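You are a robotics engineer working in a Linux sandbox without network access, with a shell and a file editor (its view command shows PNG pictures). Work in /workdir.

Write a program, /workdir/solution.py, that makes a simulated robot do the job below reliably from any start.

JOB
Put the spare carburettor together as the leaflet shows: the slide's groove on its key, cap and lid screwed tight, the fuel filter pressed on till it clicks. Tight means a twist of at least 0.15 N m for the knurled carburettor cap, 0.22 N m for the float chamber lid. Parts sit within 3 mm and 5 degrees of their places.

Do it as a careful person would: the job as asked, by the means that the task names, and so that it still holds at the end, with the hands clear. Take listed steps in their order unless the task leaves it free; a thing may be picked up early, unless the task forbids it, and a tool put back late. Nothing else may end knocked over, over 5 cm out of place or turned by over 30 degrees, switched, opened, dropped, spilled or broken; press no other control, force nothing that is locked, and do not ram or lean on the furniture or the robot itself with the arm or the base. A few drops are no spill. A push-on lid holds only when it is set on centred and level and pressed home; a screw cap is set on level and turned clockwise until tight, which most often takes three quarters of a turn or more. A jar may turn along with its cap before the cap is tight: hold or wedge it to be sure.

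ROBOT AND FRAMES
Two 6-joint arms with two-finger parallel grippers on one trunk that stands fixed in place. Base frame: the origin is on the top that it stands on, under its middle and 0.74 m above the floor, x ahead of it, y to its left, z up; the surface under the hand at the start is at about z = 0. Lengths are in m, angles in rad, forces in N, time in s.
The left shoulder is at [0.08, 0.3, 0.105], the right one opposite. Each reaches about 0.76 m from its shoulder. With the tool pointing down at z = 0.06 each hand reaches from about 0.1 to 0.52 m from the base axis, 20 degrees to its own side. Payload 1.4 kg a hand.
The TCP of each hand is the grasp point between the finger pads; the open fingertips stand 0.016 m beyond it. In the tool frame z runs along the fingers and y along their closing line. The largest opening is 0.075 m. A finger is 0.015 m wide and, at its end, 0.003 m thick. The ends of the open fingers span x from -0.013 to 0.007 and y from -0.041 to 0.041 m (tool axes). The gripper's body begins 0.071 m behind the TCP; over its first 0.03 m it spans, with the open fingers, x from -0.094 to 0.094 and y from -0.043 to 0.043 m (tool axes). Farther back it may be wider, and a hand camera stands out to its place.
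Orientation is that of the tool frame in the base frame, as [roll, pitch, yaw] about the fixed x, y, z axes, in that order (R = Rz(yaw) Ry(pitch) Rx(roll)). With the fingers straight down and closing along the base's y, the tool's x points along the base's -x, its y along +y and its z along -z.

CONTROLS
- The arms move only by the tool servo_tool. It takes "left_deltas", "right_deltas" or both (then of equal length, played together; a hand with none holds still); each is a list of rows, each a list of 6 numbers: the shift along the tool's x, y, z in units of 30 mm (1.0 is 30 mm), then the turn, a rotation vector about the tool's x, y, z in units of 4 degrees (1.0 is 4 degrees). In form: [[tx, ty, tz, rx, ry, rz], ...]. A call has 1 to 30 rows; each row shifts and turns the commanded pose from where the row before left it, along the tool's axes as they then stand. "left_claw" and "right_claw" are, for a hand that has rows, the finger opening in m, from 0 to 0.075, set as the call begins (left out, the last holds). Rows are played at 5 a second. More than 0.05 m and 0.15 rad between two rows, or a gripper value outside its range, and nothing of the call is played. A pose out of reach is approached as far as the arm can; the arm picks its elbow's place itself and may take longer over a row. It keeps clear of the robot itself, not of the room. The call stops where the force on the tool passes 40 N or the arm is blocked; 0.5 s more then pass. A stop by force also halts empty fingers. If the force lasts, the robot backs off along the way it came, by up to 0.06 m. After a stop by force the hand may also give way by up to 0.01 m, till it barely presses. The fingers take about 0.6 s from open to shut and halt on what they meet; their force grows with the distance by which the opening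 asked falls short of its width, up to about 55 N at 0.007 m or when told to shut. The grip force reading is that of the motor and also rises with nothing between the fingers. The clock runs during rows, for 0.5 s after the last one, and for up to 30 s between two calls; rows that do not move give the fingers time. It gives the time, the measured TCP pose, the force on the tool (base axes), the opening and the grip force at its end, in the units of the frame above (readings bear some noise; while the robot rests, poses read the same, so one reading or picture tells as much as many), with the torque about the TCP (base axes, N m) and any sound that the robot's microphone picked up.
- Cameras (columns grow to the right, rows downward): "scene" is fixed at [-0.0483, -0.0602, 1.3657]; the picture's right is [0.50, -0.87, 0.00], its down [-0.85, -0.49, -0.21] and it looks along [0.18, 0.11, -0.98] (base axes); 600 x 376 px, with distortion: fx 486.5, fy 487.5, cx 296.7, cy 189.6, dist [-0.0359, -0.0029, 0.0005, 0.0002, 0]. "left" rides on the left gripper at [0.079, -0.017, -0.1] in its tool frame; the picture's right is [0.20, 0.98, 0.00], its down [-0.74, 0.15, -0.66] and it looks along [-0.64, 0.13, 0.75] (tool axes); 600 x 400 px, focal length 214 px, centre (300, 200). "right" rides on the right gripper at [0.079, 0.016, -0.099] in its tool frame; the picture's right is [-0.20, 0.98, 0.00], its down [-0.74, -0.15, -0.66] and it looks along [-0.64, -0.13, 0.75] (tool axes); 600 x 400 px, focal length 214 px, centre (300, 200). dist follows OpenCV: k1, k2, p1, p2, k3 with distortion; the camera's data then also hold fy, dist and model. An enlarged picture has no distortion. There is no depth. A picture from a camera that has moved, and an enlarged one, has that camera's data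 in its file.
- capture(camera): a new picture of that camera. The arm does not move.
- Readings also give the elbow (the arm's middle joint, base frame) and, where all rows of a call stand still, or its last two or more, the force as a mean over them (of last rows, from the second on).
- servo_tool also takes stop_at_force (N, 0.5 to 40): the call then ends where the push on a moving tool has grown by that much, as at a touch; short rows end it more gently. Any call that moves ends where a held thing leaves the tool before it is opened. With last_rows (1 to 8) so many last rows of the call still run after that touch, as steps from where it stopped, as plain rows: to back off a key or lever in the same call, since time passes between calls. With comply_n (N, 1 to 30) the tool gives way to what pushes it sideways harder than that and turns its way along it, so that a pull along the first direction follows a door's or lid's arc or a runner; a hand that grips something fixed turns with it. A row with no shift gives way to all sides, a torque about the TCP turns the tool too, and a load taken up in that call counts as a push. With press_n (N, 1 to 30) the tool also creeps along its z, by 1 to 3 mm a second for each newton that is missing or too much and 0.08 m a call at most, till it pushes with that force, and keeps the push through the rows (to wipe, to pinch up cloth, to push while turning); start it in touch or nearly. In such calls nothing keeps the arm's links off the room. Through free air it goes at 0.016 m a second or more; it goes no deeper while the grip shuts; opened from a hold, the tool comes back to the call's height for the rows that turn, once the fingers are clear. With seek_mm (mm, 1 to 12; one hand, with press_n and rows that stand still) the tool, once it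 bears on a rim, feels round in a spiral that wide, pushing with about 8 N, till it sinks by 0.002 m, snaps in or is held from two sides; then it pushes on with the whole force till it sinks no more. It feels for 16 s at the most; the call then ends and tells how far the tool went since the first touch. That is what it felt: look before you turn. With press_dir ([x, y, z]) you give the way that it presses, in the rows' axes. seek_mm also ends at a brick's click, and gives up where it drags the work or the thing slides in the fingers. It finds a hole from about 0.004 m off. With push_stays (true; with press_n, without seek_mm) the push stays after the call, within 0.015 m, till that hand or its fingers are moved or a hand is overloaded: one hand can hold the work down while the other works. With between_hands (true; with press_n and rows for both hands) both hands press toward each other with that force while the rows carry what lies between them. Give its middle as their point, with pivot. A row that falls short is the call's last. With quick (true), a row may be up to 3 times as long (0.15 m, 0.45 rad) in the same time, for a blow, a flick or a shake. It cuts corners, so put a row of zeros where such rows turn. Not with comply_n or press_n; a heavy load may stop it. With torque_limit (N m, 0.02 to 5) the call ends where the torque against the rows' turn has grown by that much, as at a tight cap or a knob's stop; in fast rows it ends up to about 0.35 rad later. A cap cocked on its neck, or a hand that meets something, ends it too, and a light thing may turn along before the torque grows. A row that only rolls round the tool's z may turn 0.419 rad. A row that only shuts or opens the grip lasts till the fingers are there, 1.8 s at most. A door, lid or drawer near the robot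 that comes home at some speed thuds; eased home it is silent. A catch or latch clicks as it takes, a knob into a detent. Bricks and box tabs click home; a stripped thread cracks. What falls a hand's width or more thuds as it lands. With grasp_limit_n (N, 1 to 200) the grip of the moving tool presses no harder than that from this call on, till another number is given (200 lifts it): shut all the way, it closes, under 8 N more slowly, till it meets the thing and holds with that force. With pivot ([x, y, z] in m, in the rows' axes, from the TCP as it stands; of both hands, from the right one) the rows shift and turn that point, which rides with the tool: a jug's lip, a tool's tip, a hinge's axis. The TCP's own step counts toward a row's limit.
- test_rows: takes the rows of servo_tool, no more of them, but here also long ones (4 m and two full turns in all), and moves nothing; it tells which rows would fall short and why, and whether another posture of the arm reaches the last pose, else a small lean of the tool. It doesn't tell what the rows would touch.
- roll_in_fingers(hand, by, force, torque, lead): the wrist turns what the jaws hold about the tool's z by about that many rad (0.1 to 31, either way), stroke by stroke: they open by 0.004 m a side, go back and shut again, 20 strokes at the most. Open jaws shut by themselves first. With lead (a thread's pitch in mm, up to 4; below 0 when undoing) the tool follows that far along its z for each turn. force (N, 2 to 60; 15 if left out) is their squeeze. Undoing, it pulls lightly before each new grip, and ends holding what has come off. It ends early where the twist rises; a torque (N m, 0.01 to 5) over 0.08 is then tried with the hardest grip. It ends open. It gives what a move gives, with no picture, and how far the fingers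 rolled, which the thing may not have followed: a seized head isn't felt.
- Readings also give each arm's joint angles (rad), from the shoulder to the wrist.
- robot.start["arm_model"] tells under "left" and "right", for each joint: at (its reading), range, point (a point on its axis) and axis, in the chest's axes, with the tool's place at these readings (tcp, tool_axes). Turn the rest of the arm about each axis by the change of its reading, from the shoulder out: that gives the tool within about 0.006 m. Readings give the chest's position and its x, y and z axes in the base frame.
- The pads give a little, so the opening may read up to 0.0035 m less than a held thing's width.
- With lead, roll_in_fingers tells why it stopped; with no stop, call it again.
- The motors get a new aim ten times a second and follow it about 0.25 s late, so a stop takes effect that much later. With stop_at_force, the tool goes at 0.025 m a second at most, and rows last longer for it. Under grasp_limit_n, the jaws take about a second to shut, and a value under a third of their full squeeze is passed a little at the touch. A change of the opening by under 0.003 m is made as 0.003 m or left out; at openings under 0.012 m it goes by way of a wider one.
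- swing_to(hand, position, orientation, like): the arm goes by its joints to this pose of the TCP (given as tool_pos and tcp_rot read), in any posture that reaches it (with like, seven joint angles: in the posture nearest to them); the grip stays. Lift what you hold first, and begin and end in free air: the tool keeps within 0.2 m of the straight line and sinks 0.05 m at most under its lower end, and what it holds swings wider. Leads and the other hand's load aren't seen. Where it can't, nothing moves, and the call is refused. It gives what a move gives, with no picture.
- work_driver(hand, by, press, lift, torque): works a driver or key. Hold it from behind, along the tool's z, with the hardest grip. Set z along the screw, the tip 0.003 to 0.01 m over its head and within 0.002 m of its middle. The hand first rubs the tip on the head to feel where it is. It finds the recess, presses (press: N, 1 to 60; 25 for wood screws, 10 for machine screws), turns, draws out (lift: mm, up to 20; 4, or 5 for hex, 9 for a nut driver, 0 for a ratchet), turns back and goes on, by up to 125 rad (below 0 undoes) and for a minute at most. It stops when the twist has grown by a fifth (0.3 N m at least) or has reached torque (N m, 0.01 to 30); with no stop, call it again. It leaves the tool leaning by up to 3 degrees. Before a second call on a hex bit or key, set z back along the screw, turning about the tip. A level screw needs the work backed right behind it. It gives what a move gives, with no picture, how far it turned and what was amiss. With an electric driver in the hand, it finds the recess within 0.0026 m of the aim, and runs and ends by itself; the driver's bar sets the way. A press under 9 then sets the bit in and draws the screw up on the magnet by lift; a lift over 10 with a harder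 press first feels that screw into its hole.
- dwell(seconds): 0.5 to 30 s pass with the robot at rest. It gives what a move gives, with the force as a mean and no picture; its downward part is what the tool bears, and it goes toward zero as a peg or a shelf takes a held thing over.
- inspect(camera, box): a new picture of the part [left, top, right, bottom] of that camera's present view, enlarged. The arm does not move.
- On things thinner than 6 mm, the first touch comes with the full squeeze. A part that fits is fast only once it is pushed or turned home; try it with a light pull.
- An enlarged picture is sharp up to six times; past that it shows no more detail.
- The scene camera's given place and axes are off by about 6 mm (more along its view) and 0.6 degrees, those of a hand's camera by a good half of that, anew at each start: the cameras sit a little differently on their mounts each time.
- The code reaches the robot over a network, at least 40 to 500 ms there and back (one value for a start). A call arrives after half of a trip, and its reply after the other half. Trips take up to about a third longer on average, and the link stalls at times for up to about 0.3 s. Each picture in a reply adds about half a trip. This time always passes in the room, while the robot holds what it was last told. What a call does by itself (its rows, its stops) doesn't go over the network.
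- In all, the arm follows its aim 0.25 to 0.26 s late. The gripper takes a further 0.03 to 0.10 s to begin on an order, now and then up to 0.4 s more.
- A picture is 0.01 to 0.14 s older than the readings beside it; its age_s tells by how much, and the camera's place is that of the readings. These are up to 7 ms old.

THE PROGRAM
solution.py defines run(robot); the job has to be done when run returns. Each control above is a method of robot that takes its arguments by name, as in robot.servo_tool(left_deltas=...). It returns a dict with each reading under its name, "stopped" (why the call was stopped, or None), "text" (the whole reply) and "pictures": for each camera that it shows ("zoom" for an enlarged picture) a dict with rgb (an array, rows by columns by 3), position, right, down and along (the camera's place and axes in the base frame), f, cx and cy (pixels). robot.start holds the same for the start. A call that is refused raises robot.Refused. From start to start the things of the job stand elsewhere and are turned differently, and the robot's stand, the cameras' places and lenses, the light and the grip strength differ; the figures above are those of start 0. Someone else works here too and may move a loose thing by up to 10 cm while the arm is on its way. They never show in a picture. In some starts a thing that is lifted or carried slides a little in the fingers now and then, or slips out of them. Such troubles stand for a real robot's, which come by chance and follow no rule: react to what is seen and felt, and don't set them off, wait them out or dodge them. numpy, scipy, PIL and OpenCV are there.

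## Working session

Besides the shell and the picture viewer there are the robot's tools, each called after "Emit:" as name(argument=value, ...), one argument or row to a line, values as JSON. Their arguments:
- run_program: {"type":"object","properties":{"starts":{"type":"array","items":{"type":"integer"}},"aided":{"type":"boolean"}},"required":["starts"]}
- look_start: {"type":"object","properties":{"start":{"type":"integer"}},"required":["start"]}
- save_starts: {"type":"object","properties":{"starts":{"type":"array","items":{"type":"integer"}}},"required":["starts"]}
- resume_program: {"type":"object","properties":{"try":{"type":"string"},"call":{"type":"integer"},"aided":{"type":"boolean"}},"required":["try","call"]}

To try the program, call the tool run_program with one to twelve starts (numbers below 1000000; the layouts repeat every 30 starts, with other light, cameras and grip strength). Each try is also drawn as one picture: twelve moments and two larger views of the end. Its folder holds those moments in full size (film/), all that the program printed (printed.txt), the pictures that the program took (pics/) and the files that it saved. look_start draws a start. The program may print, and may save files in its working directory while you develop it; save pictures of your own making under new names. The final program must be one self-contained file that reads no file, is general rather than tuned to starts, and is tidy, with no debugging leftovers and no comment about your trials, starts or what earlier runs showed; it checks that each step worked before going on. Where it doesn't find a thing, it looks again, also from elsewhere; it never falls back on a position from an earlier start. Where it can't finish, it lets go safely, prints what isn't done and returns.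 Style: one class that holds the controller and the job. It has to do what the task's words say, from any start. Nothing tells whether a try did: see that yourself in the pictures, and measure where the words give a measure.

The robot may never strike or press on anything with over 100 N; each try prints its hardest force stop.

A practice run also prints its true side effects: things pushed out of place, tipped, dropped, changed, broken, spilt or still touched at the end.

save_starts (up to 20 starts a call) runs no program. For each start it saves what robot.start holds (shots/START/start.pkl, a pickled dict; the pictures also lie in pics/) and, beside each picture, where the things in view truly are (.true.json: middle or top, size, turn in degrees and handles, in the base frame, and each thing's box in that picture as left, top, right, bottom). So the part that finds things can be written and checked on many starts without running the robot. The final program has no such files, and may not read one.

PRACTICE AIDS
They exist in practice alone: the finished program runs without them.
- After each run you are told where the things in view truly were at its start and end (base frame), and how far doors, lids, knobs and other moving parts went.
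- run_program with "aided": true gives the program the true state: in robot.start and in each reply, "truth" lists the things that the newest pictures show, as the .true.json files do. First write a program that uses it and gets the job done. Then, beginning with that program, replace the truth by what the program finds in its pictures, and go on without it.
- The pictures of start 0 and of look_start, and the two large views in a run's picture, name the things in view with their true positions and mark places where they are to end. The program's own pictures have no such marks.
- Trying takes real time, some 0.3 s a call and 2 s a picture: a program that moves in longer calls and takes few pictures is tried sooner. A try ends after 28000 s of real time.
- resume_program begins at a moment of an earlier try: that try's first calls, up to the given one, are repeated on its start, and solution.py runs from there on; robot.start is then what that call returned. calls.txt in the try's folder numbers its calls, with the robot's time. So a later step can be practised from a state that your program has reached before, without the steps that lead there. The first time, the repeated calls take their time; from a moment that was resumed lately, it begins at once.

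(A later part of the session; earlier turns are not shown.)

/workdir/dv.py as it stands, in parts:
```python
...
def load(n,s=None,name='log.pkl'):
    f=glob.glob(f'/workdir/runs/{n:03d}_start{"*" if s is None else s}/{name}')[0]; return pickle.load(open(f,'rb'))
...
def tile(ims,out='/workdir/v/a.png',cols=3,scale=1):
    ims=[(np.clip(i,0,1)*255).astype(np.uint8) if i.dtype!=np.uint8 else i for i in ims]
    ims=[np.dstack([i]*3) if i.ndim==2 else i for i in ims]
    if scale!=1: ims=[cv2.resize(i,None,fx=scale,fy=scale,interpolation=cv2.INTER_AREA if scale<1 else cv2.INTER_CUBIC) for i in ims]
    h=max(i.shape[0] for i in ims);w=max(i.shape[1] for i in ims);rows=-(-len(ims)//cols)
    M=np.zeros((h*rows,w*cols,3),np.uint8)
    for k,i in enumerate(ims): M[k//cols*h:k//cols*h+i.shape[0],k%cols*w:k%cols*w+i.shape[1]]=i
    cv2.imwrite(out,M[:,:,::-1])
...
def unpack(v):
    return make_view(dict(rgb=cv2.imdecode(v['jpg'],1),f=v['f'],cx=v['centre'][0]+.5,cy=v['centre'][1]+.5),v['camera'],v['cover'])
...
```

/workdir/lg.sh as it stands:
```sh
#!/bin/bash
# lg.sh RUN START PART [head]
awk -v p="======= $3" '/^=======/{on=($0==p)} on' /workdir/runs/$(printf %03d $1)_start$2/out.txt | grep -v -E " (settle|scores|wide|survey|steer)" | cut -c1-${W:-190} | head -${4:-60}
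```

```bash
cd /workdir && cat src/a_geo.py src/b_vis.py
```

```text
"""Puts the spare carburettor together with two arms and their hand cameras.

Lengths are in mm and angles in rad; poses are 4 x 4 matrices and may be stacked.
"""
import cv2
import numpy as np
from scipy.sparse.csgraph import dijkstra
from scipy.spatial import ConvexHull
from scipy.spatial.transform import Rotation

PI = np.pi
DEG = PI / 180
X, Y, Z = np.eye(3)
inv = np.linalg.inv
norm = np.linalg.norm


# ------------------------------------------------------------------ poses

def pose(p=(0, 0, 0), R=np.eye(3)):
    p, R = np.asarray(p, float), np.asarray(R, float)
    T = np.zeros(np.broadcast_shapes(p.shape[:-1], R.shape[:-2]) + (4, 4))
    T[..., :3, :3], T[..., :3, 3], T[..., 3, 3] = R, p, 1
    return T


def shift(x=0, y=0, z=0):
    return pose(np.stack(np.broadcast_arrays(x, y, z), -1))


def turn(axis, angle):
    """Pose turned about one of the axes X, Y, Z."""
    K = np.cross(np.eye(3), axis)
    angle = np.asarray(angle, float)[..., None, None]
    return pose(R=np.eye(3) + np.sin(angle) * K + (1 - np.cos(angle)) * (K @ K))


def from_six(v):
    """Pose of a shift and a rotation vector."""
    v = np.asarray(v, float)
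    R = Rotation.from_rotvec(v[..., 3:].reshape(-1, 3).copy()).as_matrix()
    return pose(v[..., :3], R.reshape(v.shape[:-1] + (3, 3)))


def to_six(T):
    w = Rotation.from_matrix(T[..., :3, :3].reshape(-1, 3, 3)).as_rotvec()
    return np.concatenate([T[..., :3, 3], w.reshape(T.shape[:-2] + (3,))], -1)


def place(T, P):
    """The points P, given in the frame T, in the frame that T is given in."""
    return np.asarray(P, float) @ np.swapaxes(T[..., :3, :3], -1, -2) + T[..., None, :3, 3]


def wrap(angle):
    return (angle + PI) % (2 * PI) - PI


def unit(v):
    return v / (norm(v, axis=-1, keepdims=True) + 1e-12)


def ring(radius, z, n=24):
    a = (np.arange(n) + 0.5) * 2 * PI / n
    return np.c_[radius * np.cos(a), radius * np.sin(a), np.full(n, z)]


def tilt_of(T):
    return np.arccos(np.clip(T[..., 2, 2], -1, 1))


def steps(A, B, length, angle):
    """Poses on the straight way from A to B, ending at B, at most that far and that turned apart."""
    move = to_six(inv(A) @ B)
    n = int(max(norm(move[:3]) / length, norm(move[3:]) / angle)) + 1
    return A @ from_six(np.outer(np.arange(1, n + 1) / n, move))


def grid(*axes):
    return [a.ravel() for a in np.meshgrid(*axes, indexing='ij')]


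# ------------------------------------------------------------------ arm model

JOINT_AXES = (Z, Y, Y, Y, Z, X)
TOOL_AXES = np.array([[0., 0, 1], [0, 1, 0], [-1, 0, 0]])
DOWN = turn(Y, PI)
STIFFNESS = np.array([280, 280, 280, 13.3, 13.3, 10])  # of the joints, N m a radian

# Expected size of the errors of an arm: a small pose before each joint and behind the
# last one, then the parts of each joint's error that go with the sine and the cosine.
ERROR_SIZE = np.array([[20, 20, 1.5, .012, .012, .04]]
                      + [[.25, .25, .25, *(.0012 + .03 * axis)] for axis in JOINT_AXES[1:]]
                      + [[.6, .6, .6, .003, .003, .003]] + [[.002] * 6] * 2)


def build_arm(model, chest):
    """Link lengths and joint limits from the robot's own description."""
    joints = [0, 1, 3, 4, 5, 6]
    P = 1000 * (np.array(model['point'])[joints] + chest)
    axes = np.array(model['axis'])[joints]
    tool = from_six(to_six(pose(1000 * (np.array(model['tcp']) + chest),
                                np.array(model['tool_axes']).T)))
    wrist = P[5] + axes[5] * ((P[4] - P[5]) @ axes[5])
    links = [np.r_[P[0, :2], P[1, 2]], norm((P[1] - P[0])[:2]) * X]
    links += [norm(a - b) * X for a, b in ((P[2], P[1]), (P[3], P[2]), (wrist, P[3]))] + [0 * X]
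    tip = pose(TOOL_AXES @ tool[:3, :3].T @ (tool[:3, 3] - wrist), TOOL_AXES)
    arm = dict(links=np.array(links), tip=tip, errors=np.zeros(ERROR_SIZE.shape))
    q = angles_of(arm, tool)
    moved = to_six(tool_at(arm, q + 0.01 * np.eye(6)) @ inv(tool_at(arm, q)))[:, 3:]
    signs = np.sign((moved * axes).sum(1))[:, None]
    play = np.array(model['range'])[joints] - np.array(model['at'])[joints, None]
    arm['limits'] = np.sort(q[:, None] + signs * play)
    return arm


def tool_at(arm, q, errors=None):
    """Tool pose at the joint angles q: as read, or with the errors as it truly is."""
    T = np.eye(4)
    if errors is not None:
        q = q + errors[..., 7, :] * np.sin(q) + errors[..., 8, :] * np.cos(q)
        flaws = from_six(errors[..., :7, :])
    for k, axis in enumerate(JOINT_AXES):
        T = T @ pose(arm['links'][k])
        if errors is not None:
            T = T @ flaws[..., k, :, :]
        T = T @ turn(axis, q[..., k])
    return T @ arm['tip'] if errors is None else T @ flaws[..., 6, :, :] @ arm['tip']


def angles_of(arm, T):
    """Joint angles at which the tool reads T; a pose too far off gives a straight elbow."""
    base, (offset, upper, fore, drop) = arm['links'][0], arm['links'][1:5, 0]
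    wrist = T @ inv(arm['tip'])
    w = wrist[..., :3, 3] - base
    swing = np.arctan2(w[..., 1], w[..., 0])
    R = (turn(Z, -swing) @ wrist)[..., :3, :3]
    pitch = wrap(np.arctan2(-R[..., 2, 0], R[..., 0, 0]) - 1) + 1
    out = np.hypot(w[..., 0], w[..., 1]) - offset - drop * np.cos(pitch)
    down = -w[..., 2] - drop * np.sin(pitch)
    elbow = np.arccos(np.clip((out ** 2 + down ** 2 - upper ** 2 - fore ** 2)
                              / (2 * upper * fore), -1, 1))
    lift = np.arctan2(down, out) - np.arctan2(fore * np.sin(elbow), upper + fore * np.cos(elbow))
    return np.stack([swing, lift, elbow, pitch - lift - elbow,
                     np.arcsin(np.clip(R[..., 1, 0], -1, 1)),
                     np.arctan2(-R[..., 1, 2], R[..., 1, 1])], -1)


def base_of(arm):
    """Where the arm's base truly is."""
    return pose(arm['links'][0]) @ from_six(arm['errors'][0])


def solve(arm, T):
    """Joint readings at which the tool truly is at T."""
    back = pose(arm['links'][0]) @ inv(base_of(arm))
    want = angles_of(arm, back @ T)
    q = want
    for _ in range(3):
        q = q + wrap(want - angles_of(arm, back @ tool_at(arm, q, arm['errors'])))
    return q


def upper_arm(arm, q):
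    """The places of the shoulder and the elbow."""
    flaws = from_six(arm['errors'][1])
    shoulder = base_of(arm) @ turn(Z, q[..., 0]) @ pose(arm['links'][1]) @ flaws
    return shoulder[..., :3, 3], (shoulder @ turn(Y, q[..., 1]) @ pose(arm['links'][2]))[..., :3, 3]


def joint_room(arm, q):
    return np.minimum(q - arm['limits'][:, 0], arm['limits'][:, 1] - q).min(-1)


def fit_errors(arm, sightings):
    """The arm's errors that best explain where the camera was seen to be.

    A sighting holds the joint angles, the seen thing's pose in the tool frame, its pose in
    the world, and the expected error of the six numbers.
    """
    q, seen, known, spread = (np.array(part) for part in zip(*sightings))
    x = (arm['errors'] / ERROR_SIZE).ravel()
    probes = np.r_[np.zeros((1, x.size)), 0.01 * np.eye(x.size)]
    for _ in range(4):
        errors = (x + probes).reshape(-1, 1, *ERROR_SIZE.shape) * ERROR_SIZE
        miss = to_six(inv(known) @ tool_at(arm, q, errors) @ seen) / spread
        weight = (1 + (miss[0] ** 2).mean(1, keepdims=True) / 4) ** -0.5
        miss = (miss * weight).reshape(len(probes), -1)
        A = (miss[1:] - miss[0]) / 0.01
        x = x - np.linalg.solve(A @ A.T + np.eye(x.size), A @ miss[0] + x)
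    return x.reshape(ERROR_SIZE.shape) * ERROR_SIZE


# ------------------------------------------------------------------ shapes and their edges

def shape(rings=(), walls=(), lines=(), tubes=(), hulls=()):
    """A thing's edges and the solids that hide them; round pieces lie about the z axis.

    rings: (radius, z, side), with side 1 or -1 for the near or the far half alone;
    walls: (radius, z, radius, z); lines: pairs of points; tubes: (inner radius, outer
    radius, bottom, top); hulls: sets of corner points.
    """
    own = np.eye(4)
    return dict(rings=[(own, *r) for r in rings], walls=[(own, *w) for w in walls],
                lines=[(own, np.array(ends, float)) for ends in lines],
                tubes=[(own, *t) for t in tubes],
                hulls=[(own, np.unique(ConvexHull(h).equations.round(6), axis=0)) for h in hulls])


def join(*pieces):
    """One shape from pairs of a pose and a shape."""
    return {kind: [(T @ item[0], *item[1:]) for T, piece in pieces for item in piece[kind]]
            for kind in ('rings', 'walls', 'lines', 'tubes', 'hulls')}


def corners(xs, ys, zs):
    return np.stack(grid(xs, ys, zs), 1).astype(float)


def chain(points):
    return list(zip(points[:-1], points[1:]))


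def hidden(solid, P, eye, slack=0.25):
    """Which of the points P the shape hides from the eye."""
    reach = norm(eye - P, axis=1)
    rays = (eye - P) / reach[:, None]
    out = np.zeros(len(P), bool)
    for T, inner, outer, bottom, top in solid['tubes']:
        o, d = (P - T[:3, 3]) @ T[:3, :3], rays @ T[:3, :3] + 1e-9
        flat = (d[:, :2] ** 2).sum(1)
        mid = -(o[:, :2] * d[:, :2]).sum(1) / flat
        half_out, half_in = (np.sqrt(np.maximum(mid ** 2 - ((o[:, :2] ** 2).sum(1) - r * r) / flat, 0))
                             for r in (outer - slack, inner + slack))
        ends = np.sort((np.array([bottom + slack, top - slack]) - o[:, 2:]) / d[:, 2:])
        enter = np.maximum(np.maximum(mid - half_out, ends[:, 0]), 0)
        leave = np.minimum(np.minimum(mid + half_out, ends[:, 1]), reach)
        out |= (leave > enter) & ((inner == 0) | (enter < mid - half_in) | (leave > mid + half_in))
    for T, planes in solid['hulls']:
        o, d = (P - T[:3, 3]) @ T[:3, :3], rays @ T[:3, :3] @ planes[:, :3].T + 1e-9
        t = -(o @ planes[:, :3].T + planes[:, 3] + slack) / d
        out |= (np.minimum(np.where(d > 0, t, np.inf).min(1), reach)
                > np.maximum(np.where(d < 0, t, 0).max(1), 0))
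    return out


def outline(thing, eye, spacing):
    """Points and directions of the edges that the thing shows to the eye, in its own frame."""
    points, ways = [], []

    def add_line(T, a, b):
        n = max(2, int(norm(b - a) / spacing))
        points.append(place(T, a + np.outer((np.arange(n) + 0.5) / n, b - a)))
        ways.append(np.tile(T[:3, :3] @ unit(b - a), (n, 1)))

    for T, radius, z, side in thing['rings']:
        P = ring(radius, z, max(8, int(2 * PI * radius / spacing)))
        P = P[side * ((place(inv(T), [eye]) - P) * P)[:, :2].sum(1) >= 0]
        points.append(place(T, P))
        ways.append(unit(np.cross(Z, P)) @ T[:3, :3].T)
    for T, r0, z0, r1, z1 in thing['walls']:
        e = place(inv(T), [eye])[0]
        level = (r0 + (r1 - r0) * (e[2] - z0) / (z1 - z0)) / (np.hypot(*e[:2]) + 1e-9)
        if abs(level) < 0.95:
            for a in np.arctan2(e[1], e[0]) + np.arccos(level) * np.array([1, -1]):
                out = np.array([np.cos(a), np.sin(a), 0])
                add_line(T, r0 * out + z0 * Z, r1 * out + z1 * Z)
    for T, ends in thing['lines']:
        add_line(T, *ends)
    points, ways = np.vstack(points), np.vstack(ways)
    shown = ~hidden(thing, points, eye)
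    return points[shown], ways[shown]


# ------------------------------------------------------------------ pictures

def make_view(picture, camera, cover):
    """A picture with its camera's pose and the shape of whatever stands before the lens."""
    rgb = picture['rgb'].astype(np.float32) / 255
    return dict(rgb=rgb, soft=cv2.GaussianBlur(np.sqrt(rgb + 0.01), (0, 0), 0.8), camera=camera,
                f=picture['f'], centre=np.array([picture['cx'], picture['cy']]) - 0.5, cover=cover)


def project(view, P):
    Q = (P - view['camera'][:3, 3]) @ view['camera'][:3, :3]
    return Q[..., :2] / np.maximum(Q[..., 2:], 1) * view['f'] + view['centre']


def ground(view, uv, z):
    """Where the rays through the pixels meet the level z."""
    uv = np.atleast_2d(uv)
    rays = np.c_[(uv - view['centre']) / view['f'], np.ones(len(uv))] @ view['camera'][:3, :3].T
    eye = view['camera'][:3, 3]
    return eye + rays * (z - eye[2]) / np.minimum(rays[:, 2:], -1e-3)


def sample(image, uv):
    uv = uv.astype(np.float32)
    return cv2.remap(image, uv[..., 0], uv[..., 1], cv2.INTER_LINEAR, borderMode=cv2.BORDER_REPLICATE)


def in_sight(view, P):
    uv = project(view, P)
    inside = (uv > 2).all(1) & (uv < np.array(view['rgb'].shape[1::-1]) - 3).all(1)
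    return inside & ~hidden(view['cover'], P, view['camera'][:3, 3], -1.0)


def edges_in(view, thing, T, spacing):
    """The thing's visible edge points: in the world, in the picture, and their normals there."""
    P, ways = outline(thing, place(inv(T), [view['camera'][:3, 3]])[0], spacing)
    P, ways = place(T, P), ways @ T[:3, :3].T
    shown = in_sight(view, P)
    P, ways = P[shown], ways[shown]
    uv = project(view, P)
    return P, uv, unit(project(view, P + 0.1 * ways) - uv) @ np.array([[0, 1], [-1, 0]])


def nearest_edge(view, uv, normals, sigma):
    """Offset along each normal to the likeliest edge in the picture, and a weight for it."""
    reach = np.ceil(2.5 * sigma) + 2
    steps = np.arange(-reach, reach + 0.1, 0.5)
    spots = uv[:, None] + steps[:, None] * normals[:, None]
    along = (normals @ np.array([[0, 1], [-1, 0]]))[:, None]
    line = sum(sample(view['soft'], spots + k * along) for k in (-1.5, 0, 1.5)) / 3
    slope, steps = norm(line[:, 4:] - line[:, :-4], axis=2) / 2, steps[3:-3]
    mid = slope[:, 1:-1]
    peaks = (mid > slope[:, :-2]) & (mid >= slope[:, 2:])
    merit = peaks * mid / (mid + 0.03) * np.exp(-0.5 * (steps / sigma) ** 2)
    i, j = np.arange(len(uv)), merit.argmax(1)
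    a, b, c = slope[i, j], slope[i, j + 1], slope[i, j + 2]
    found = merit[i, j] > 0
    offset = steps[j] + 0.25 * (a - c) / np.minimum(a - 2 * b + c, -1e-9)
    return found * offset, found * b * b / (b * b + 0.015 ** 2)


def edge_terms(view, thing, T, sigma, spacing):
    """Edge points, their miss in sigmas, its change with a shift of each point, and weights."""
    P, uv, normals = edges_in(view, thing, T, spacing)
    if len(P) == 0:
        return P, np.zeros(0), P, np.zeros(0)
    R = view['camera'][:3, :3]
    Q = (P - view['camera'][:3, 3]) @ R
    pixels = max(1.0, sigma * view['f'] / np.median(Q[:, 2]))
    offset, weight = nearest_edge(view, uv, normals, pixels)
    change = np.c_[normals, -(normals * Q[:, :2]).sum(1) / Q[:, 2]] * view['f'] / Q[:, 2:]
    return P, offset / pixels, change @ R.T / pixels, weight


def match(view, thing, T, sigma, spacing):
    """How well the shape's edges lie on the picture's as it stands, from 0 to 1."""
    _, miss, _, weight = edge_terms(view, thing, T, sigma, spacing)
    return (weight / (1 + 4 * miss ** 2)).sum() / (len(miss) + 4)


def fit_edges(views, thing, T, sigmas, leeway=(20, 20, 20, .3, .3, .3), spacing=1.0):
    """Moves the shape from T onto its edges in the views; gives the pose and a score in 0..1.

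    sigmas: how far off (mm) edges are looked for in each round; leeway: how far the pose
    is expected to lie from T, in world axes.
    """
    start, stiff = T, 1 / np.array(leeway, float) ** 2
    things = thing if isinstance(thing, list) else [thing] * len(views)
    for sigma in sigmas:
        terms = [edge_terms(view, shown, T, sigma, spacing) for view, shown in zip(views, things)]
        P, miss, change, weight = (np.concatenate(part) for part in zip(*terms))
        if len(P) < 12:
            return start, 0.0
        A = np.c_[change, np.cross(P - T[:3, 3], change)]
        gone = np.r_[T[:3, 3] - start[:3, 3], to_six(T @ inv(start))[3:]]
        step = np.zeros(6)
        for _ in range(5):
            w = weight / (1 + 4 * (miss - A @ step) ** 2)
            step = np.linalg.solve((A.T * w) @ A + np.diag(stiff), (A.T * w) @ miss - stiff * gone)
        T = pose(T[:3, 3] + step[:3], from_six(step)[:3, :3] @ T[:3, :3])
    return T, w.mean()


def edge_maps(view, pixels):
    """How clear an edge of each of twelve directions is, on a grid that is that many pixels wide."""
    small = cv2.resize(view['soft'], None, fx=1 / pixels, fy=1 / pixels, interpolation=cv2.INTER_AREA)
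    du, dv = (cv2.Sobel(small, -1, k, 1 - k, scale=1 / 8) for k in (1, 0))
    maps = []
    for a in np.arange(12) * PI / 12:
        across, along = norm(du * np.cos(a) + dv * np.sin(a), axis=2), norm(dv * np.cos(a) - du * np.sin(a), axis=2)
        clear = np.maximum(across - 1.5 * along, 0)
        maps.append(cv2.blur(cv2.dilate(np.float32(clear / (clear + 0.015)), np.ones((3, 3))), (3, 3)))
    return np.array(maps)


def slide_about(view, thing, guesses, reach, grain=0.6):
    """Shifts each guess, level and by up to reach mm, to where it best matches the edges.

    Gives the shifted poses, the best first.
    """
    pixels = max(1.0, grain * view['f'] / norm(guesses[0][:3, 3] - view['camera'][:3, 3]))
    n = int(reach / grain)
    maps = np.pad(edge_maps(view, pixels), ((0, 0), (n + 1, n + 1), (n + 1, n + 1)))
    windows = np.lib.stride_tricks.sliding_window_view(maps, (2 * n + 1, 2 * n + 1), (1, 2))
    found = []
    for T in guesses:
        P, uv, normals = edges_in(view, thing, T, 3 * grain)
        if len(P) < 12:
            continue
        way = np.round(np.arctan2(normals[:, 1], normals[:, 0]) * 12 / PI).astype(int) % 12
        u, v = ((uv.T + 0.5) / pixels + 1).astype(int)
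        merit = windows[way, v, u].sum(0) / (len(P) + 5)
        moved = (np.array(np.unravel_index(merit.argmax(), merit.shape))[::-1] - n) * pixels
        middle = P.mean(0)
        found.append((merit.max(), pose(ground(view, project(view, middle) + moved, middle[2])[0] - middle) @ T))
    return [T for _, T in sorted(found, key=lambda item: -item[0])]
```

```bash
cd /workdir && cat t45.py; cat dv.py; cat src/c_shapes.py | head -125; ls runs | tail -15; nproc
```

```text
from dv import *
SH='slide spring'
for run in (32,29):
  for f in sorted(glob.glob(f'runs/{run:03d}_start*/log.pkl')):
    s=int(f.split('start')[1].split('/')[0]); body=None; n=0; out=[]
    for e in pickle.load(open(f,'rb'))['log']:
        if e['tag']=='body' and e['T'] is not None: body=e['T']@shift(z=-75); tb=e['t']
        if e['tag']=='lying spring': ly=e; n=0
        if e['tag']=='held spring' and SH in e['truth']:
            n+=1
            h=min(e['tools'],key=lambda h:norm((e['tools'][h]-e['T'])[:3,3])); tool=e['tools'][h]
            g=inv(tool)@e['T']; end=g[:3,3]
            if n==1: out.append('end1 %s'%end.round(1))
            if n==3:
                t=e['truth'][SH]; c=np.array(e['truth']['spare carburettor']['centre'])*[1000,1000,0]
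                true=np.array(t['centre'])*1000-c
                T=inv(body)@e['T']; est=place(T,[13*Z])[0]
                y=unit((inv(body)@tool)[:3,1]*(1,1,0)); R=np.array([np.cross(y,Z),y,Z])
                out.append('end3 %s est-true %s tilt est %s true %d score %.2f'%(end.round(1),(R@(est-true)).round(1),(R@T[:3,2]*57)[:2].round(1),t['tilt'],e['rest'][0])); break
    print(run,s,*out)
# offline helpers
import pickle,glob,os,sys,json,time
for f in sorted(glob.glob('/workdir/src/[a-h]_*.py')): exec(compile(open(f).read(),f,'exec'))
np.set_printoptions(precision=2,suppress=True,linewidth=200)
def load(n,s=None,name='log.pkl'):
    f=glob.glob(f'/workdir/runs/{n:03d}_start{"*" if s is None else s}/{name}')[0]; return pickle.load(open(f,'rb'))
def cam_of(p): return from_six(to_six(pose(1000*np.array(p['position']),np.array([p['right'],p['down'],p['along']]).T)))
def read_of(r,h): return pose(1000*np.array(r[h+'_tool_pos']),Rotation.from_euler('xyz',r[h+'_tcp_rot']).as_matrix())
def tile(ims,out='/workdir/v/a.png',cols=3,scale=1):
    ims=[(np.clip(i,0,1)*255).astype(np.uint8) if i.dtype!=np.uint8 else i for i in ims]
    ims=[np.dstack([i]*3) if i.ndim==2 else i for i in ims]
    if scale!=1: ims=[cv2.resize(i,None,fx=scale,fy=scale,interpolation=cv2.INTER_AREA if scale<1 else cv2.INTER_CUBIC) for i in ims]
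    h=max(i.shape[0] for i in ims);w=max(i.shape[1] for i in ims);rows=-(-len(ims)//cols)
    M=np.zeros((h*rows,w*cols,3),np.uint8)
    for k,i in enumerate(ims): M[k//cols*h:k//cols*h+i.shape[0],k%cols*w:k%cols*w+i.shape[1]]=i
    cv2.imwrite(out,M[:,:,::-1])
def im8(view,gain=1): return (np.clip(view['rgb']*gain,0,1)*255).astype(np.uint8)
def dots(im,uv,col=(0,255,0),r=0):
    for u,v in uv:
        if abs(u)<1e4 and abs(v)<1e4:
            if r==0:
                if 0<=round(v)<im.shape[0] and 0<=round(u)<im.shape[1]: im[round(v),round(u)]=col
            else: cv2.circle(im,(int(round(u*8)),int(round(v*8))),int(r*8),col,-1,cv2.LINE_AA,3)
    return im
def draw(view,thing,T,im=None,col=(0,255,0),sp=1.0,r=0,gain=1):
    return dots(im8(view,gain) if im is None else im,edges_in(view,thing,T,sp)[1],col,r)
def text(im,s,y=14): cv2.putText(im,s,(3,y),0,0.5,(255,255,0),1,cv2.LINE_AA); return im
def bundle(g,free,obs,poses,sigmas,leeway=(20,20,20,.3,.3,.3),sp=1.0,gl=3.0,verbose=True):
    """obs: (fn(g)->shape, view, pose index)"""
    g=dict(g); nf=len(free); n=nf+6*len(poses); start=[T.copy() for T in poses]; g0=np.array([g[f] for f in free])
    stiff=np.r_[np.full(nf,1/gl**2),np.tile(1/np.array(leeway,float)**2,len(poses))]
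    from scipy.spatial import cKDTree
    for sg in sigmas:
        A=[];r=[];W=[]
        for fn,view,k in obs:
            T=poses[k]; m=fn(g); P,miss,ch,w=edge_terms(view,m,T,sg,sp)
            if len(P)==0: continue
            a=np.zeros((len(P),n)); eye=place(inv(T),[view['camera'][:3,3]])[0]
            for i,f in enumerate(free):
                m2=dict(fn({**g,f:g[f]+.02}),tubes=[],hulls=[]); Q,D=outline(m2,eye,sp); Q=place(T,Q); D=D@T[:3,:3].T
                j=cKDTree(Q).query(P)[1]; d=Q[j]-P; d-=D[j]*(d*D[j]).sum(1)[:,None]; d[norm(d,axis=1)>0.1]=0
                a[:,i]=(d*ch).sum(1)/.02
            a[:,nf+6*k:nf+6*k+6]=np.c_[ch,np.cross(P-T[:3,3],ch)]
            from scipy import sparse
            A.append(sparse.csr_matrix(a));r.append(miss);W.append(w)
        A=sparse.vstack(A).tocsr();r=np.concatenate(r);W=np.concatenate(W);d=np.zeros(n)
        gone=np.r_[np.array([g[f] for f in free])-g0,np.concatenate([np.r_[T[:3,3]-S[:3,3],to_six(T@inv(S))[3:]] for T,S in zip(poses,start)])]
        for _ in range(6):
            w=W/(1+4*(r-A@d)**2); H=(A.T@A.multiply(w[:,None])).toarray()+np.diag(stiff); d=np.linalg.solve(H,A.T@(w*r)-stiff*gone)
        for i,f in enumerate(free): g[f]+=d[i]
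        for k,T in enumerate(poses):
            e=d[nf+6*k:nf+6*k+6]; poses[k]=pose(T[:3,3]+e[:3],from_six(e)[:3,:3]@T[:3,:3])
    if verbose:
        sd=np.sqrt(np.diag(inv(H)))[:nf]; print('score %.2f'%w.mean(),' '.join('%s=%.2f(%.2f)'%(f,g[f],s) for f,s in zip(free,sd)))
    return g
def unpack(v):
    return make_view(dict(rgb=cv2.imdecode(v['jpg'],1),f=v['f'],cx=v['centre'][0]+.5,cy=v['centre'][1]+.5),v['camera'],v['cover'])
def show(L,cols=4,scale=.6,gain=1.2,out='/workdir/v/a.png',r=1):
    ims=[]
    for e in L:
        v=unpack(e['view']); im=draw(v,e['thing'],e['T'],gain=gain,r=r,sp=1.5) if e['thing'] is not None else im8(v,gain)
        im=cv2.resize(im,None,fx=scale,fy=scale,interpolation=cv2.INTER_AREA)
        ims.append(text(im,'%d %s %s'%(e['t'],e['tag'],' '.join('%.2f'%x for x in e['rest'] if isinstance(x,float)))))
    tile(ims,out,cols)
SHORT=dict(slide='throttle slide',needle='jet needle',spring='slide spring',cap='knurled carburettor cap',float='brass float',washer='red fibre washer',lid='float chamber lid',filter='fuel filter')
def true_at(e,name):
    t=e['truth'][name]; c=np.array(e['truth']['spare carburettor']['centre'])*[1000,1000,0]
    return place(e['body'],[np.array(t['centre'])*1000-c])[0],t
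def closeups(name,run=12):
    out=[]
    for f in sorted(glob.glob(f'/workdir/runs/{run:03d}_start*/log.pkl')):
        s=int(f.split('start')[1].split('/')[0])
        out+=[dict(e,s=s) for e in pickle.load(open(f,'rb'))['log'] if e['tag']==SHORT.get(name,name)]
    return out


# ------------------------------------------------------------------ the gripper

# Cuts through a finger: z, back x, front x, thickness.
FINGER = np.array([[16, -9, 5, 3], [12, -13, 7, 3.5], [0, -22, 7, 5.6], [-12, -30, 7, 7.7],
                   [-38, -46, 7.5, 18.2], [-54, -58, 8, 24.5], [-66, -66, 8, 24.5]])
PADS = np.array([-2, 0, 12.5])
WRIST = corners((-100, 30), (-32, 32), (95,))
ARM_BASE = shape(tubes=[(0, 55, 0, 140)])
POLE = join((shift(-60), shape(tubes=[(0, 45, 0, 1200)])))


def finger_points(cuts, gap, side, across=2):
    return np.array([(x, side * (gap / 2 + y), z) for z, back, front, thick in cuts
                     for x in np.linspace(back, front, across) for y in (0, thick)])


def gripper_cover(gap):
    """What the gripper hides from its camera."""
    hulls = [finger_points(cuts, gap, side) for side in (1, -1) for cuts in (FINGER[:4], FINGER[3:])]
    return shape(hulls=hulls + [corners((-95, 10), (-58, 58), (-62, -92))])


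def finger_edges(gap):
    lines = []
    for side in (1, -1):
        a, b, c, d, e = ((x, side * (gap / 2 + y), z) for x, y, z in (
            (5.2, 1.2, 16), (5.2, 2.4, 16), (5.5, 2.97, 14.4), (5.78, 7.62, -12.1), (6.32, 23.83, -52.1)))
        lines += [(a, b)] * 4 + chain([c, d, e])
    return shape(lines=lines)


def gripper_points(gap):
    """Points on the fingers, the body, the camera and the wrist, in the tool frame."""
    levels = (16, 12, 7, 0, -7, -14, -24, -38, -52)
    cuts = np.stack([np.interp(-np.array(levels), -FINGER[:, 0], column) for column in FINGER.T], 1)
    motors = [ring(r, z, 10) - 44 * X for r, z in ((32, -130), (62, -150), (66, -200))]
    return np.vstack([finger_points(cuts, gap, 1, 4), finger_points(cuts, gap, -1, 4),
                      corners(np.linspace(-95, 10, 5), np.linspace(-48, 48, 5), (-62,)),
                      corners((-95, 10), (-48, 0, 48), (-92,)),
                      corners((45, 72, 102), (-33, 0, 33), (-92, -130))] + motors)


def clearance(solid, P):
    """How far the points P (..., n, 3) stay from the shape's solids at the least."""
    room = np.full(P.shape[:-2], 100.0)
    P = P.astype(np.float32)
    for T, inner, outer, bottom, top in solid['tubes']:
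        Q = (P - np.float32(T[:3, 3])) @ np.float32(T[:3, :3])
        r = np.hypot(Q[..., 0], Q[..., 1])
        out = np.maximum(r - outer, inner - r) if inner else r - outer
        room = np.minimum(room, np.maximum(out, np.maximum(bottom - Q[..., 2], Q[..., 2] - top)).min(-1))
    for T, planes in solid['hulls']:
        planes = np.float32(planes @ inv(T))
        out = planes[:, :3] @ P.reshape(-1, 3).T + planes[:, 3:]
        room = np.minimum(room, out.max(0).reshape(P.shape[:-1]).min(-1))
    return room


# ------------------------------------------------------------------ the things of the job

TOWER, CHAMBER = shift(0, 30), shift(0, -32)
PLATE = np.array([(-61, -81.5, 9), (61, -81.5, 9), (61, 81.5, 9), (-61, 81.5, 9)])
LABEL = np.array([(x, y, 13) for x, y in ((-57.6, -42.1), (-44.2, -42.1), (-44.2, 42.1), (-57.6, 42.1))])
BODY = join(
    (shift(), shape(lines=chain(LABEL[[0, 1, 2, 3, 0]]),
                    hulls=[corners((27, 35), (9, 52), (12, 84)), corners((-6, 5), (-14, 18), (42, 54)),
                           corners((-60, 60), (-80, 80), (0, 12))])),
    (TOWER, shape(rings=[(13.95, 92.05, -1), (10.27, 91.22, 0)], walls=[(14.19, 74, 14.19, 88)],
                  tubes=[(10.27, 14.19, 34, 92.05)])),
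    (CHAMBER, shape(rings=[(20.52, 70.36, -1), (18.44, 69.3, 0), (25.57, 61.8, 0), (21.52, 29.56, 1)],
                    walls=[(21.52, 36, 21.52, 59), (1.3, 44, 1.3, 64)],
                    tubes=[(18.44, 21.52, 29.56, 69.3), (18.44, 20.5, 64, 70.3), (18.44, 25.57, 59.7, 61.8)])),
    (shift(0, 30, 60.53) @ turn(Y, PI / 2),
     shape(rings=[(14.76, -35.8, 0), (14.76, -28.85, 0)],
           walls=[(11.47, -26, 11.47, -14), (12.07, 14, 12.07, 27), (14.76, -34, 14.76, -29)],
           tubes=[(0, 11.47, -30, -11), (0, 12.07, 11, 30), (0, 14.76, -35.8, -28.85)])))
PLATE_RIM = dict(shape(lines=chain(PLATE[[0, 1, 2, 3, 0]])), tubes=BODY['tubes'])
LEAFLET = shape(hulls=[np.vstack([corners((-6, 200), (-216, 216), (0,)), corners((140, 200), (-216, 216), (270,))])])


# ------------------------------------------------------------------ colours

def hues(view):
    """Logs of red over green and of blue over green, with the grey of the table taken as white."""
    logs = np.log(cv2.GaussianBlur(view['rgb'], (0, 0), 0.8) + 0.03)
    tint = logs[..., ::2] - logs[..., 1:2]
    greyish = tint[np.abs(tint).max(-1) < 0.22]
    tint = tint - (np.median(greyish, 0) if len(greyish) > 1000 else 0)
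    return tint[..., 0], tint[..., 1]


def patches(mask, least):
    """The pixels of each patch of the mask that has at least that many, the largest first."""
    _, labels, stats, _ = cv2.connectedComponentsWithStats(mask.astype(np.uint8))
    order = 1 + np.argsort(-stats[1:, 4])
    return [np.argwhere(labels == k)[:, ::-1].astype(float) for k in order if stats[k, 4] >= least]


def mask_view(view, pixels):
    """The view with nothing in it but the filled outline of these pixels."""
    mask = cv2.fillConvexPoly(np.zeros_like(view['rgb']), cv2.convexHull(np.int32(pixels)), (1, 1, 1))
    return dict(view, soft=cv2.GaussianBlur(mask, (0, 0), 1.5))


def plate_pixels(view, near):
    """Pixels of the blue base plate, if it shows within 170 mm of that place."""
    red, blue = hues(view)
    blueness = cv2.GaussianBlur(blue - red, (0, 0), 1.5)
    if np.count_nonzero(blueness > 0.2) < 2000:
        return None
    found = patches(blueness > np.median(blueness[blueness > 0.2]) / 2, 150)
    middles = np.array([np.median(ground(view, pixels, 12), 0) for pixels in found])
    main = np.flatnonzero(norm(middles[:, :2] - near[:2], axis=1) < 170)
    if len(main) == 0 or len(found[main[0]]) < 2000:
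        return None
    return np.vstack([pixels for pixels, middle in zip(found, middles)
                      if norm(middle - middles[main[0]]) < 105 and len(pixels) > len(found[main[0]]) / 50])
040_start0
040_start1
040_start13
040_start16
040_start2
040_start4
040_start6
040_start9
041_start0
041_start1
041_start11
041_start15
041_start19
041_start4
041_start6
2
```

```bash
cd /workdir && for s in 31 33 34 36; do echo "--- $s"; W=170 ./lg.sh 32 $s spring 26; done
```

```text
--- 31
--- 33
======= spring
  514 #246 spot 0.8241364 spring [418.15 256.29  14.33] 0.02
  514 #246 plan spring left [40. -5.] 1 0.12 0.23 None
  525 #249 lying spring 0.8665239 [ 2.51  0.32  0.   -0.09  0.19 -0.71]
  529 #253 lying spring 0.86848855 [-0.1  -0.1   0.   -0.08  0.09  0.05]
  536 #257 grip 10.60 55.40
  538 #259 held spring 0.68 [-0.06  1.79 -0.09] [ 0.6   0.25 -1.22] 10.60 54.80
  538 #259 seat ease 0.45 78
  546 #262 body 0.72 [-0.13 -0.3   0.1  -0.01  0.02  0.05]
  546 #263 held spring 0.71 [ 0.74  3.42 -0.34] [ 1.06 -0.48 -1.86] 10.60 54.40
  550 #266 body 0.69 [ 0.38 -0.22  0.39 -0.04  0.04  0.14]
  550 #267 held spring 0.71 [ 0.2  -0.54 -0.07] [-0.14  0.01  0.27] 10.60 55.00
  567 #283 sunk [-1.07 -0.33 -0.19 -1.23 -0.88 -0.56 -0.61 -0.88 -1.14 -0.8  -0.07 -0.51 -0.2  -0.17]
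  567 #284 held spring 0.37 [ 0.42 -0.57  0.  ] [ 0.08 -0.25  1.69] 10.60 55.30
  567 #284 inserted -1.86 78 False False
  575 #288 body 0.67 [-1.27 -0.06  0.17 -0.03 -0.01 -0.05]
  575 #289 site spring 0.86999464 [-0.38  0.18  0.92 -1.48 -0.77  0.  ]
   TRUE spring [-1. 30. 79.] yaw 133.0 tilt 0 [0.066, 0.092] {}
CHECKPOINT spring 289
--- 34
--- 36awk: fatal: cannot open file `/workdir/runs/032_start31/out.txt' for reading: No such file or directory
awk: fatal: cannot open file `/workdir/runs/032_start34/out.txt' for reading: No such file or directory
awk: fatal: cannot open file `/workdir/runs/032_start36/out.txt' for reading: No such file or directory
```

```bash
cd /workdir && ls -d runs/032* runs/029*; python3 t45.py; python3 - <<'E'
from dv import *
L=[]
for run in (32,):
  for f in sorted(glob.glob(f'runs/{run:03d}_start*/log.pkl')):
    s=int(f.split('start')[1].split('/')[0])
    es=[e for e in pickle.load(open(f,'rb'))['log'] if e['tag']=='held spring']
    if len(es)>2: L.append(es[2])
ims=[unpack(e['view'])['rgb'] for e in L]
tile([np.clip(i*1.2,0,1) for i in ims[:9]],cols=3,scale=.8)
E
```

```text
runs/029_start0
runs/029_start1
runs/029_start11
runs/029_start12
runs/029_start13
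runs/029_start15
runs/029_start16
runs/029_start19
runs/029_start2
runs/029_start4
runs/029_start6
runs/029_start9
runs/032_start30
runs/032_start32
runs/032_start33
runs/032_start35
runs/032_start37
runs/032_start38
runs/032_start40
runs/032_start43
runs/032_start44
runs/032_start46
runs/032_start47
runs/032_start48
32 30
32 32 end1 [ 1.  -0.5 32. ] end3 [ 0.1 -0.3 33.4] est-true [-0.9 -0.9  0.4] tilt est [-3.7 -0.6] true 3 score 0.75
32 33 end1 [-0.2  0.2 33.6] end3 [ 0.7 -0.2 32. ] est-true [ 0.8 -0.3 -0.4] tilt est [-0.5  0.2] true 6 score 0.71
32 35
32 37 end1 [ 1.4 -0.2 35.5] end3 [ 2.7 -0.2 34.5] est-true [0.  0.1 0.1] tilt est [1.8 0.3] true 1 score 0.74
32 38 end1 [-0.2  0.  34.5] end3 [-0.  -0.1 34.3] est-true [ 0.1  0.1 -0.2] tilt est [-0.3  0.2] true 1 score 0.72
32 40 end1 [-6.2  0.2 32.5] end3 [-5.9  0.2 32.3] est-true [-0.4 -0.   0.4] tilt est [-0.3  0.4] true 0 score 0.61
32 43 end1 [-0.2 -0.1 32.4] end3 [-0.2 -0.1 32.4] est-true [-0.2 -0.   0.6] tilt est [-3.7 -0.2] true 4 score 0.68
32 44 end1 [ 5.6  0.7 29.7]
32 46 end1 [-2.3  0.3 35.4] end3 [-2.5  0.3 35.6] est-true [ 0.8  0.3 -0.9] tilt est [ 1.3 -0.1] true 1 score 0.71
32 47 end1 [ 0.5  0.  34. ] end3 [ 0.5 -0.1 33.9] est-true [ 1.5 -0.  -2.6] tilt est [-0.5  0.3] true 2 score 0.72
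32 48 end1 [ 2.9  0.2 35.4] end3 [ 3.1  0.1 35.3] est-true [ 1.4  0.6 -1.4] tilt est [0.3 0.6] true 2 score 0.74
29 0
29 1 end1 [-0.1 -0.1 34.8] end3 [ 0.2 -0.2 34.6] est-true [ 1.6  0.4 -2.3] tilt est [-0.2  0.2] true 1 score 0.73
29 11 end1 [ 2.1  0.  35.1] end3 [ 2.5 -0.1 34.9] est-true [ 0.6  0.4 -0.6] tilt est [ 0.2 -0.3] true 0 score 0.75
29 12 end1 [-1.8  0.6 37.5] end3 [ 1.   0.3 33.6] est-true [-0.1  0.   0.7] tilt est [0.1 0.1] true 1 score 0.68
29 13 end1 [ 0.1  0.1 34.1] end3 [-0.3 -0.  34.7] est-true [ 1.1 -0.  -2.1] tilt est [0.4 0.1] true 0 score 0.76
29 15 end1 [ 1.2  0.3 37.4] end1 [ 3.6 -0.1 34.5] end3 [ 3.1 -0.2 34.9] est-true [ 0.4 -0.4 -0.8] tilt est [-0.1  0.2] true 0 score 0.70
29 16 end1 [-1.9  0.4 35. ] end3 [-2.   0.5 35.1] est-true [ 0.8  0.4 -1.1] tilt est [0.1 0.3] true 1 score 0.72
29 19 end1 [-0.1 -0.1 33.7] end3 [ 0.3 -0.1 33.4] est-true [-1.3 -0.   1.2] tilt est [0.5 0.2] true 2 score 0.77
29 2 end1 [-2.2 -0.4 32.4] end3 [-2.6 -0.4 32.9] est-true [-0.5 -0.1  1.2] tilt est [0.6 0.1] true 3 score 0.59
29 4 end1 [-2.6  0.  34. ] end3 [-2.8  0.1 34.1] est-true [-0.4 -0.3  1.2] tilt est [ 0.5 -0.1] true 1 score 0.73
29 6 end1 [ 1.9  0.  34.7] end3 [ 2.4 -0.  34.7] est-true [ 0.7  0.1 -1.3] tilt est [-0.4 -0.1] true 1 score 0.77
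29 9 end1 [-0.2  0.5 37.1] end3 [ 2.2  0.1 33.7] est-true [ 0.3  0.1 -1.3] tilt est [-0.2  0.8] true 1 score 0.72
```

View /workdir/v/a.png

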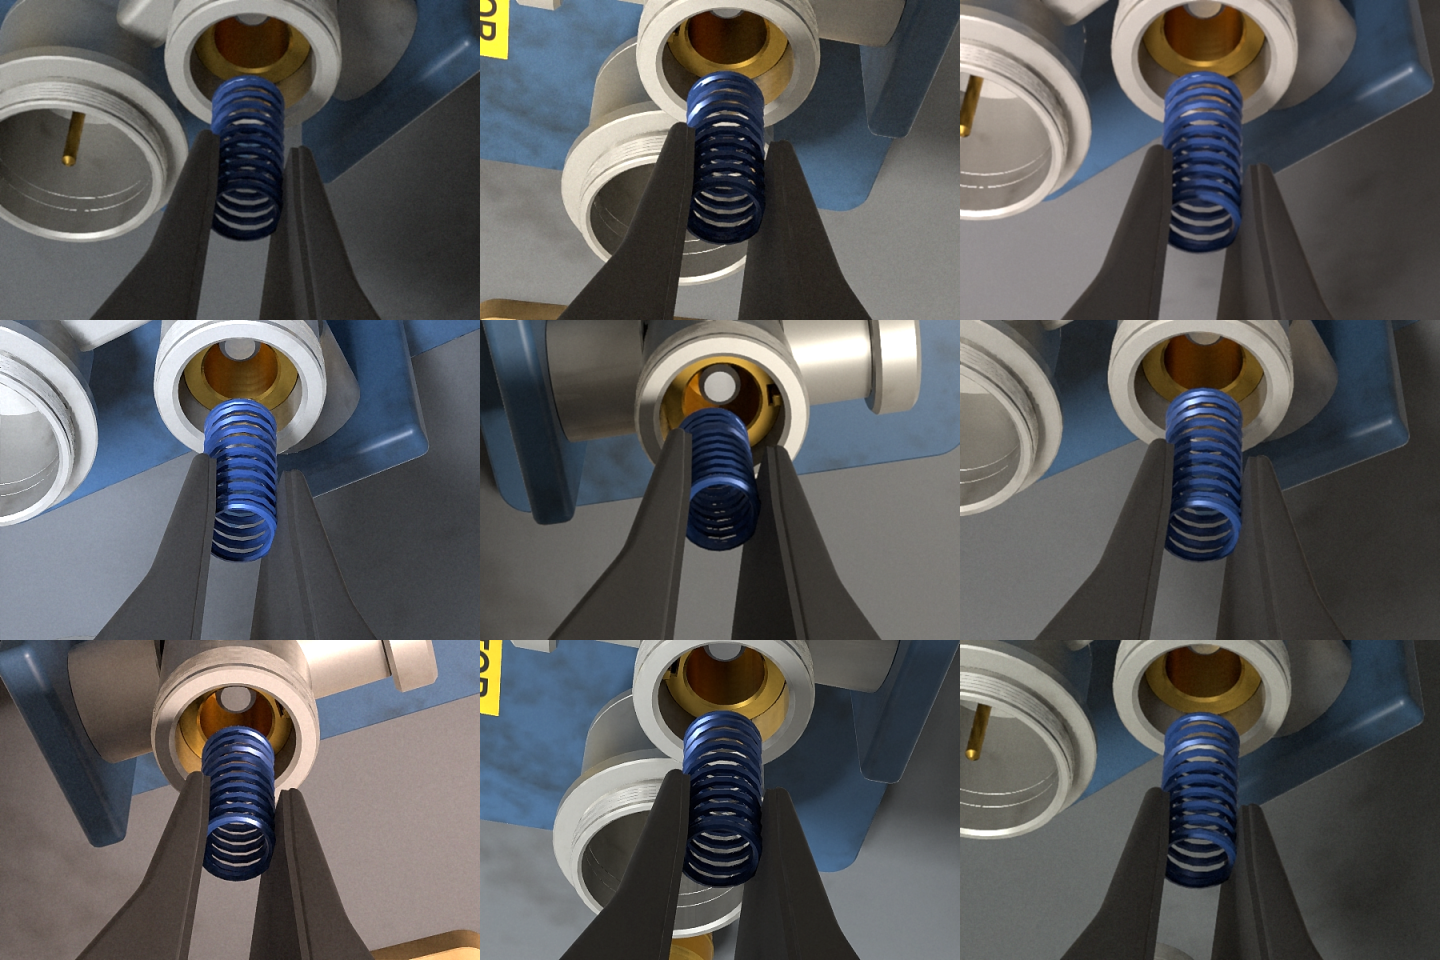

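```bash
cd /workdir && for s in 47 48; do echo "--- $s"; awk -v p="======= spring" '/^=======/{on=($0==p)} on' runs/032_start$s/out.txt | cut -c1-150 | sed -n 8,50p; done
```

```text
--- 47
  470 #228 grip 10.40 56.10
  472 #230 held spring 0.66 [ 0.38  1.41 -0.08] [ 0.51  0.09 -0.61] 10.40 56.30
  472 #230 seat ease 0.50 76
  480 #232 body 0.64 [ 0.2   0.45  0.27  0.01 -0.    0.15]
  480 #233 held spring 0.66 [ 0.39  0.2  -0.06] [ 0.06 -0.08 -0.11] 10.40 56.20
  485 #236 settle [-0.4  -0.29 -0.41  0.03  0.37  0.16]
  485 #237 body 0.66 [ 0.52  1.18 -0.71  0.02  0.01  0.27]
  485 #238 held spring 0.72 [ 0.3  -0.13 -0.08] [-0.04 -0.04  0.03] 10.40 56.20
  490 #241 settle [-1.09 -0.04  0.15  0.26  0.09 -0.09]
  491 #242 steer [0.14 1.19 0.19] [0.1  0.83 0.  ]
  492 #243 steer [-0.02  0.26  0.02] [0.09 1.02 0.  ]
  493 #244 steer [ 0.38 -0.13  1.19] [0.35 0.92 0.  ]
  494 #245 steer [-0.65 -0.09  0.74] [-0.1   0.86  0.  ]
  495 #246 steer [-0.15 -0.73  0.98] [-0.21  0.35  0.  ]
  496 #247 steer [-0.87  0.66  0.01] [-0.82  0.81  0.  ]
  498 #248 steer [ 0.25 -0.29  0.76] [-0.64  0.61  0.  ]
  499 #249 steer [0.61 0.82 0.68] [-0.21  1.18  0.  ]
  500 #250 steer [ 0.46 -0.8   1.36] [0.11 0.63 0.  ]
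  501 #251 steer [ 0.1  -0.28  0.36] [0.18 0.43 0.  ]
  502 #252 steer [ 0.07 -0.13  1.61] [0.23 0.34 0.  ]
  503 #253 blocked 3.14 [0.06 0.05 2.97] [0.23 0.34 0.  ] [-0.09  0.19  0.02  1.19  0.74  0.98  0.01  0.76  0.68  1.36  0.36  1.61  2.97]
  503 #254 held spring 0.54 [ 0.83 23.27 -0.93] [ 7.96 -0.9  -5.68] 10.40 56.00
  503 #254 inserted 10.79 76 False True
  507 #256 body 0.66 [0.08 0.18 0.19 0.01 0.   0.18]
  507 #257 held spring 0.64 [ -0.44 -14.51  -0.14] [-4.47  0.18  0.74] 10.40 56.50
  514 #260 settle [ 0.4  -0.33 -0.82 -0.04  0.12 -0.11]
  514 #261 body 0.69 [ 0.74  0.75  0.27 -0.01  0.    0.21]
  514 #262 held spring 0.72 [ -1.23 -10.46  -0.68] [-2.54  0.56  2.98] 10.40 56.00
  520 #265 settle [ 0.73 -0.25  0.59  0.03  0.01 -0.19]
  521 #266 steer [-0.43  0.21  0.63] [-0.3   0.15  0.  ]
  522 #267 steer [-1.    0.33  1.3 ] [-1.    0.38  0.  ]
  523 #268 steer [-0.03  0.16  1.98] [-1.02  0.49  0.  ]
  524 #269 steer [-0.    0.39  0.28] [-1.02  0.76  0.  ]
  526 #270 steer [ 0.27 -0.11  1.28] [-0.83  0.69  0.  ]
  527 #271 steer [ 0.4  -0.99  1.54] [-0.55 -0.01  0.  ]
  528 #272 steer [-0.14 -0.69  1.04] [-0.65 -0.49  0.  ]
  529 #273 steer [0.33 0.53 0.46] [-0.42 -0.12  0.  ]
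  530 #274 steer [ 0.15 -0.01  0.89] [-0.32 -0.13  0.  ]
  531 #275 steer [-0.12  0.07  1.19] [-0.4  -0.08  0.  ]
  532 #276 steer [0.28 0.11 1.07] [-0.21  0.    0.  ]
  533 #277 steer [-0.95 -0.06  1.32] [-0.87 -0.04  0.  ]
  534 #278 steer [-0.08 -0.29  1.76] [-0.93 -0.25  0.  ]
  535 #279 steer [-0.36  0.3   1.67] [-1.18 -0.04  0.  ]
--- 48
  393 #215 grip 10.30 59.30
  396 #217 held spring 0.75 [0.02 1.5  0.03] [ 0.59  0.21 -0.22] 10.30 58.90
  396 #217 seat ease 0.59 76
  402 #219 body 0.68 [ 0.5   0.03  0.57 -0.03 -0.    0.05]
  402 #220 held spring 0.71 [ 0.51  0.28 -0.11] [ 0.11 -0.13 -0.06] 10.10 58.90
  404 #221 settle [ 0.23  0.05  0.3  -0.38 -0.04 -0.07]
  404 #222 body 0.69 [-0.02 -0.49  0.41 -0.01  0.01 -0.09]
  404 #223 held spring 0.74 [ 0.25  0.26 -0.07] [ 0.09 -0.02 -0.11] 10.10 59.20
  408 #226 settle [-0.56 -0.18 -0.11 -0.07 -0.11  0.02]
  409 #227 steer [-0.77  0.47  0.15] [-0.54  0.33  0.  ]
  410 #228 steer [-0.07  0.24  0.24] [-0.59  0.49  0.  ]
  411 #229 steer [-0.28  0.63 -0.01] [-0.79  0.93  0.  ]
  412 #230 steer [ 0.35 -0.7   0.19] [-0.55  0.44  0.  ]
  413 #231 steer [ 0.34 -0.98 -0.44] [-0.31 -0.24  0.  ]
  414 #232 steer [-0.32  0.25 -0.69] [-0.53 -0.07  0.  ]
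  415 #233 steer [ 0.18  0.12 -0.01] [-0.41  0.02  0.  ]
  416 #234 steer [-0.51 -0.05  0.55] [-0.76 -0.02  0.  ]
  417 #235 steer [ 0.18 -0.15  0.73] [-0.64 -0.12  0.  ]
  418 #236 steer [0.   0.08 0.3 ] [-0.64 -0.06  0.  ]
  419 #237 steer [ 0.4  -0.88  0.69] [-0.35 -0.68  0.  ]
  420 #238 steer [ 0.27 -0.04  0.16] [-0.16 -0.71  0.  ]
  421 #239 steer [0.43 0.11 0.05] [ 0.14 -0.63  0.  ]
  422 #240 steer [ 0.07 -0.54  0.6 ] [ 0.19 -1.01  0.  ]
  422 #240 sunk [-0.21  0.15  0.24 -0.01  0.19 -0.44 -0.69 -0.01  0.55  0.73  0.3   0.69  0.16  0.05  0.6 ]
  422 #241 held spring 0.56 [ 0.74 28.23 -1.73] [  9.13  -1.01 -10.13] 10.10 58.80
  422 #241 inserted 8.59 76 False True
  426 #243 body 0.69 [ 0.25  0.04  0.6  -0.05  0.01 -0.03]
  426 #244 held spring 0.66 [-0.01 -6.97 -0.43] [-1.88 -0.1   0.6 ] 10.10 58.90
  432 #247 settle [ 0.38 -0.22 -1.18  0.08  0.38 -0.2 ]
  432 #248 body 0.65 [ 0.54 -0.67  0.75 -0.05  0.04 -0.17]
  432 #249 held spring 0.68 [ 0.15 -9.55 -0.58] [-2.29 -0.38  2.03] 10.10 58.90
  438 #252 settle [-0.09 -0.04  0.05 -0.2   0.2   0.16]
  439 #253 steer [-0.07  0.12  1.11] [-0.05  0.08  0.  ]
  440 #254 steer [-0.32  0.58  1.07] [-0.28  0.49  0.  ]
  441 #255 steer [-0.09 -0.78  1.65] [-0.34 -0.05  0.  ]
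  442 #256 steer [ 0.03 -0.42  2.94] [-0.32 -0.35  0.  ]
  443 #257 blocked 14.14 [0.37 0.02 4.04] [-0.32 -0.35  0.  ] [0.04 1.11 1.07 1.65 2.94 4.04]
  443 #258 held spring 0.77 [-1.58 -8.81 -0.21] [-2.05  0.78  2.35] 10.10 59.00
  443 #258 inserted 16.92 76 False True
  445 #260 body 0.67 [ 0.87  0.01  0.56 -0.06  0.02  0.01]
  445 #261 held spring 0.79 [-1.61 -7.33 -1.13] [-1.75  0.39  2.23] 10.10 59.40
  451 #264 settle [-0.3   0.59 -0.96  0.05  0.2  -0.07]
  451 #265 body 0.71 [-0.37 -0.98  0.63 -0.02 -0.03 -0.19]
```

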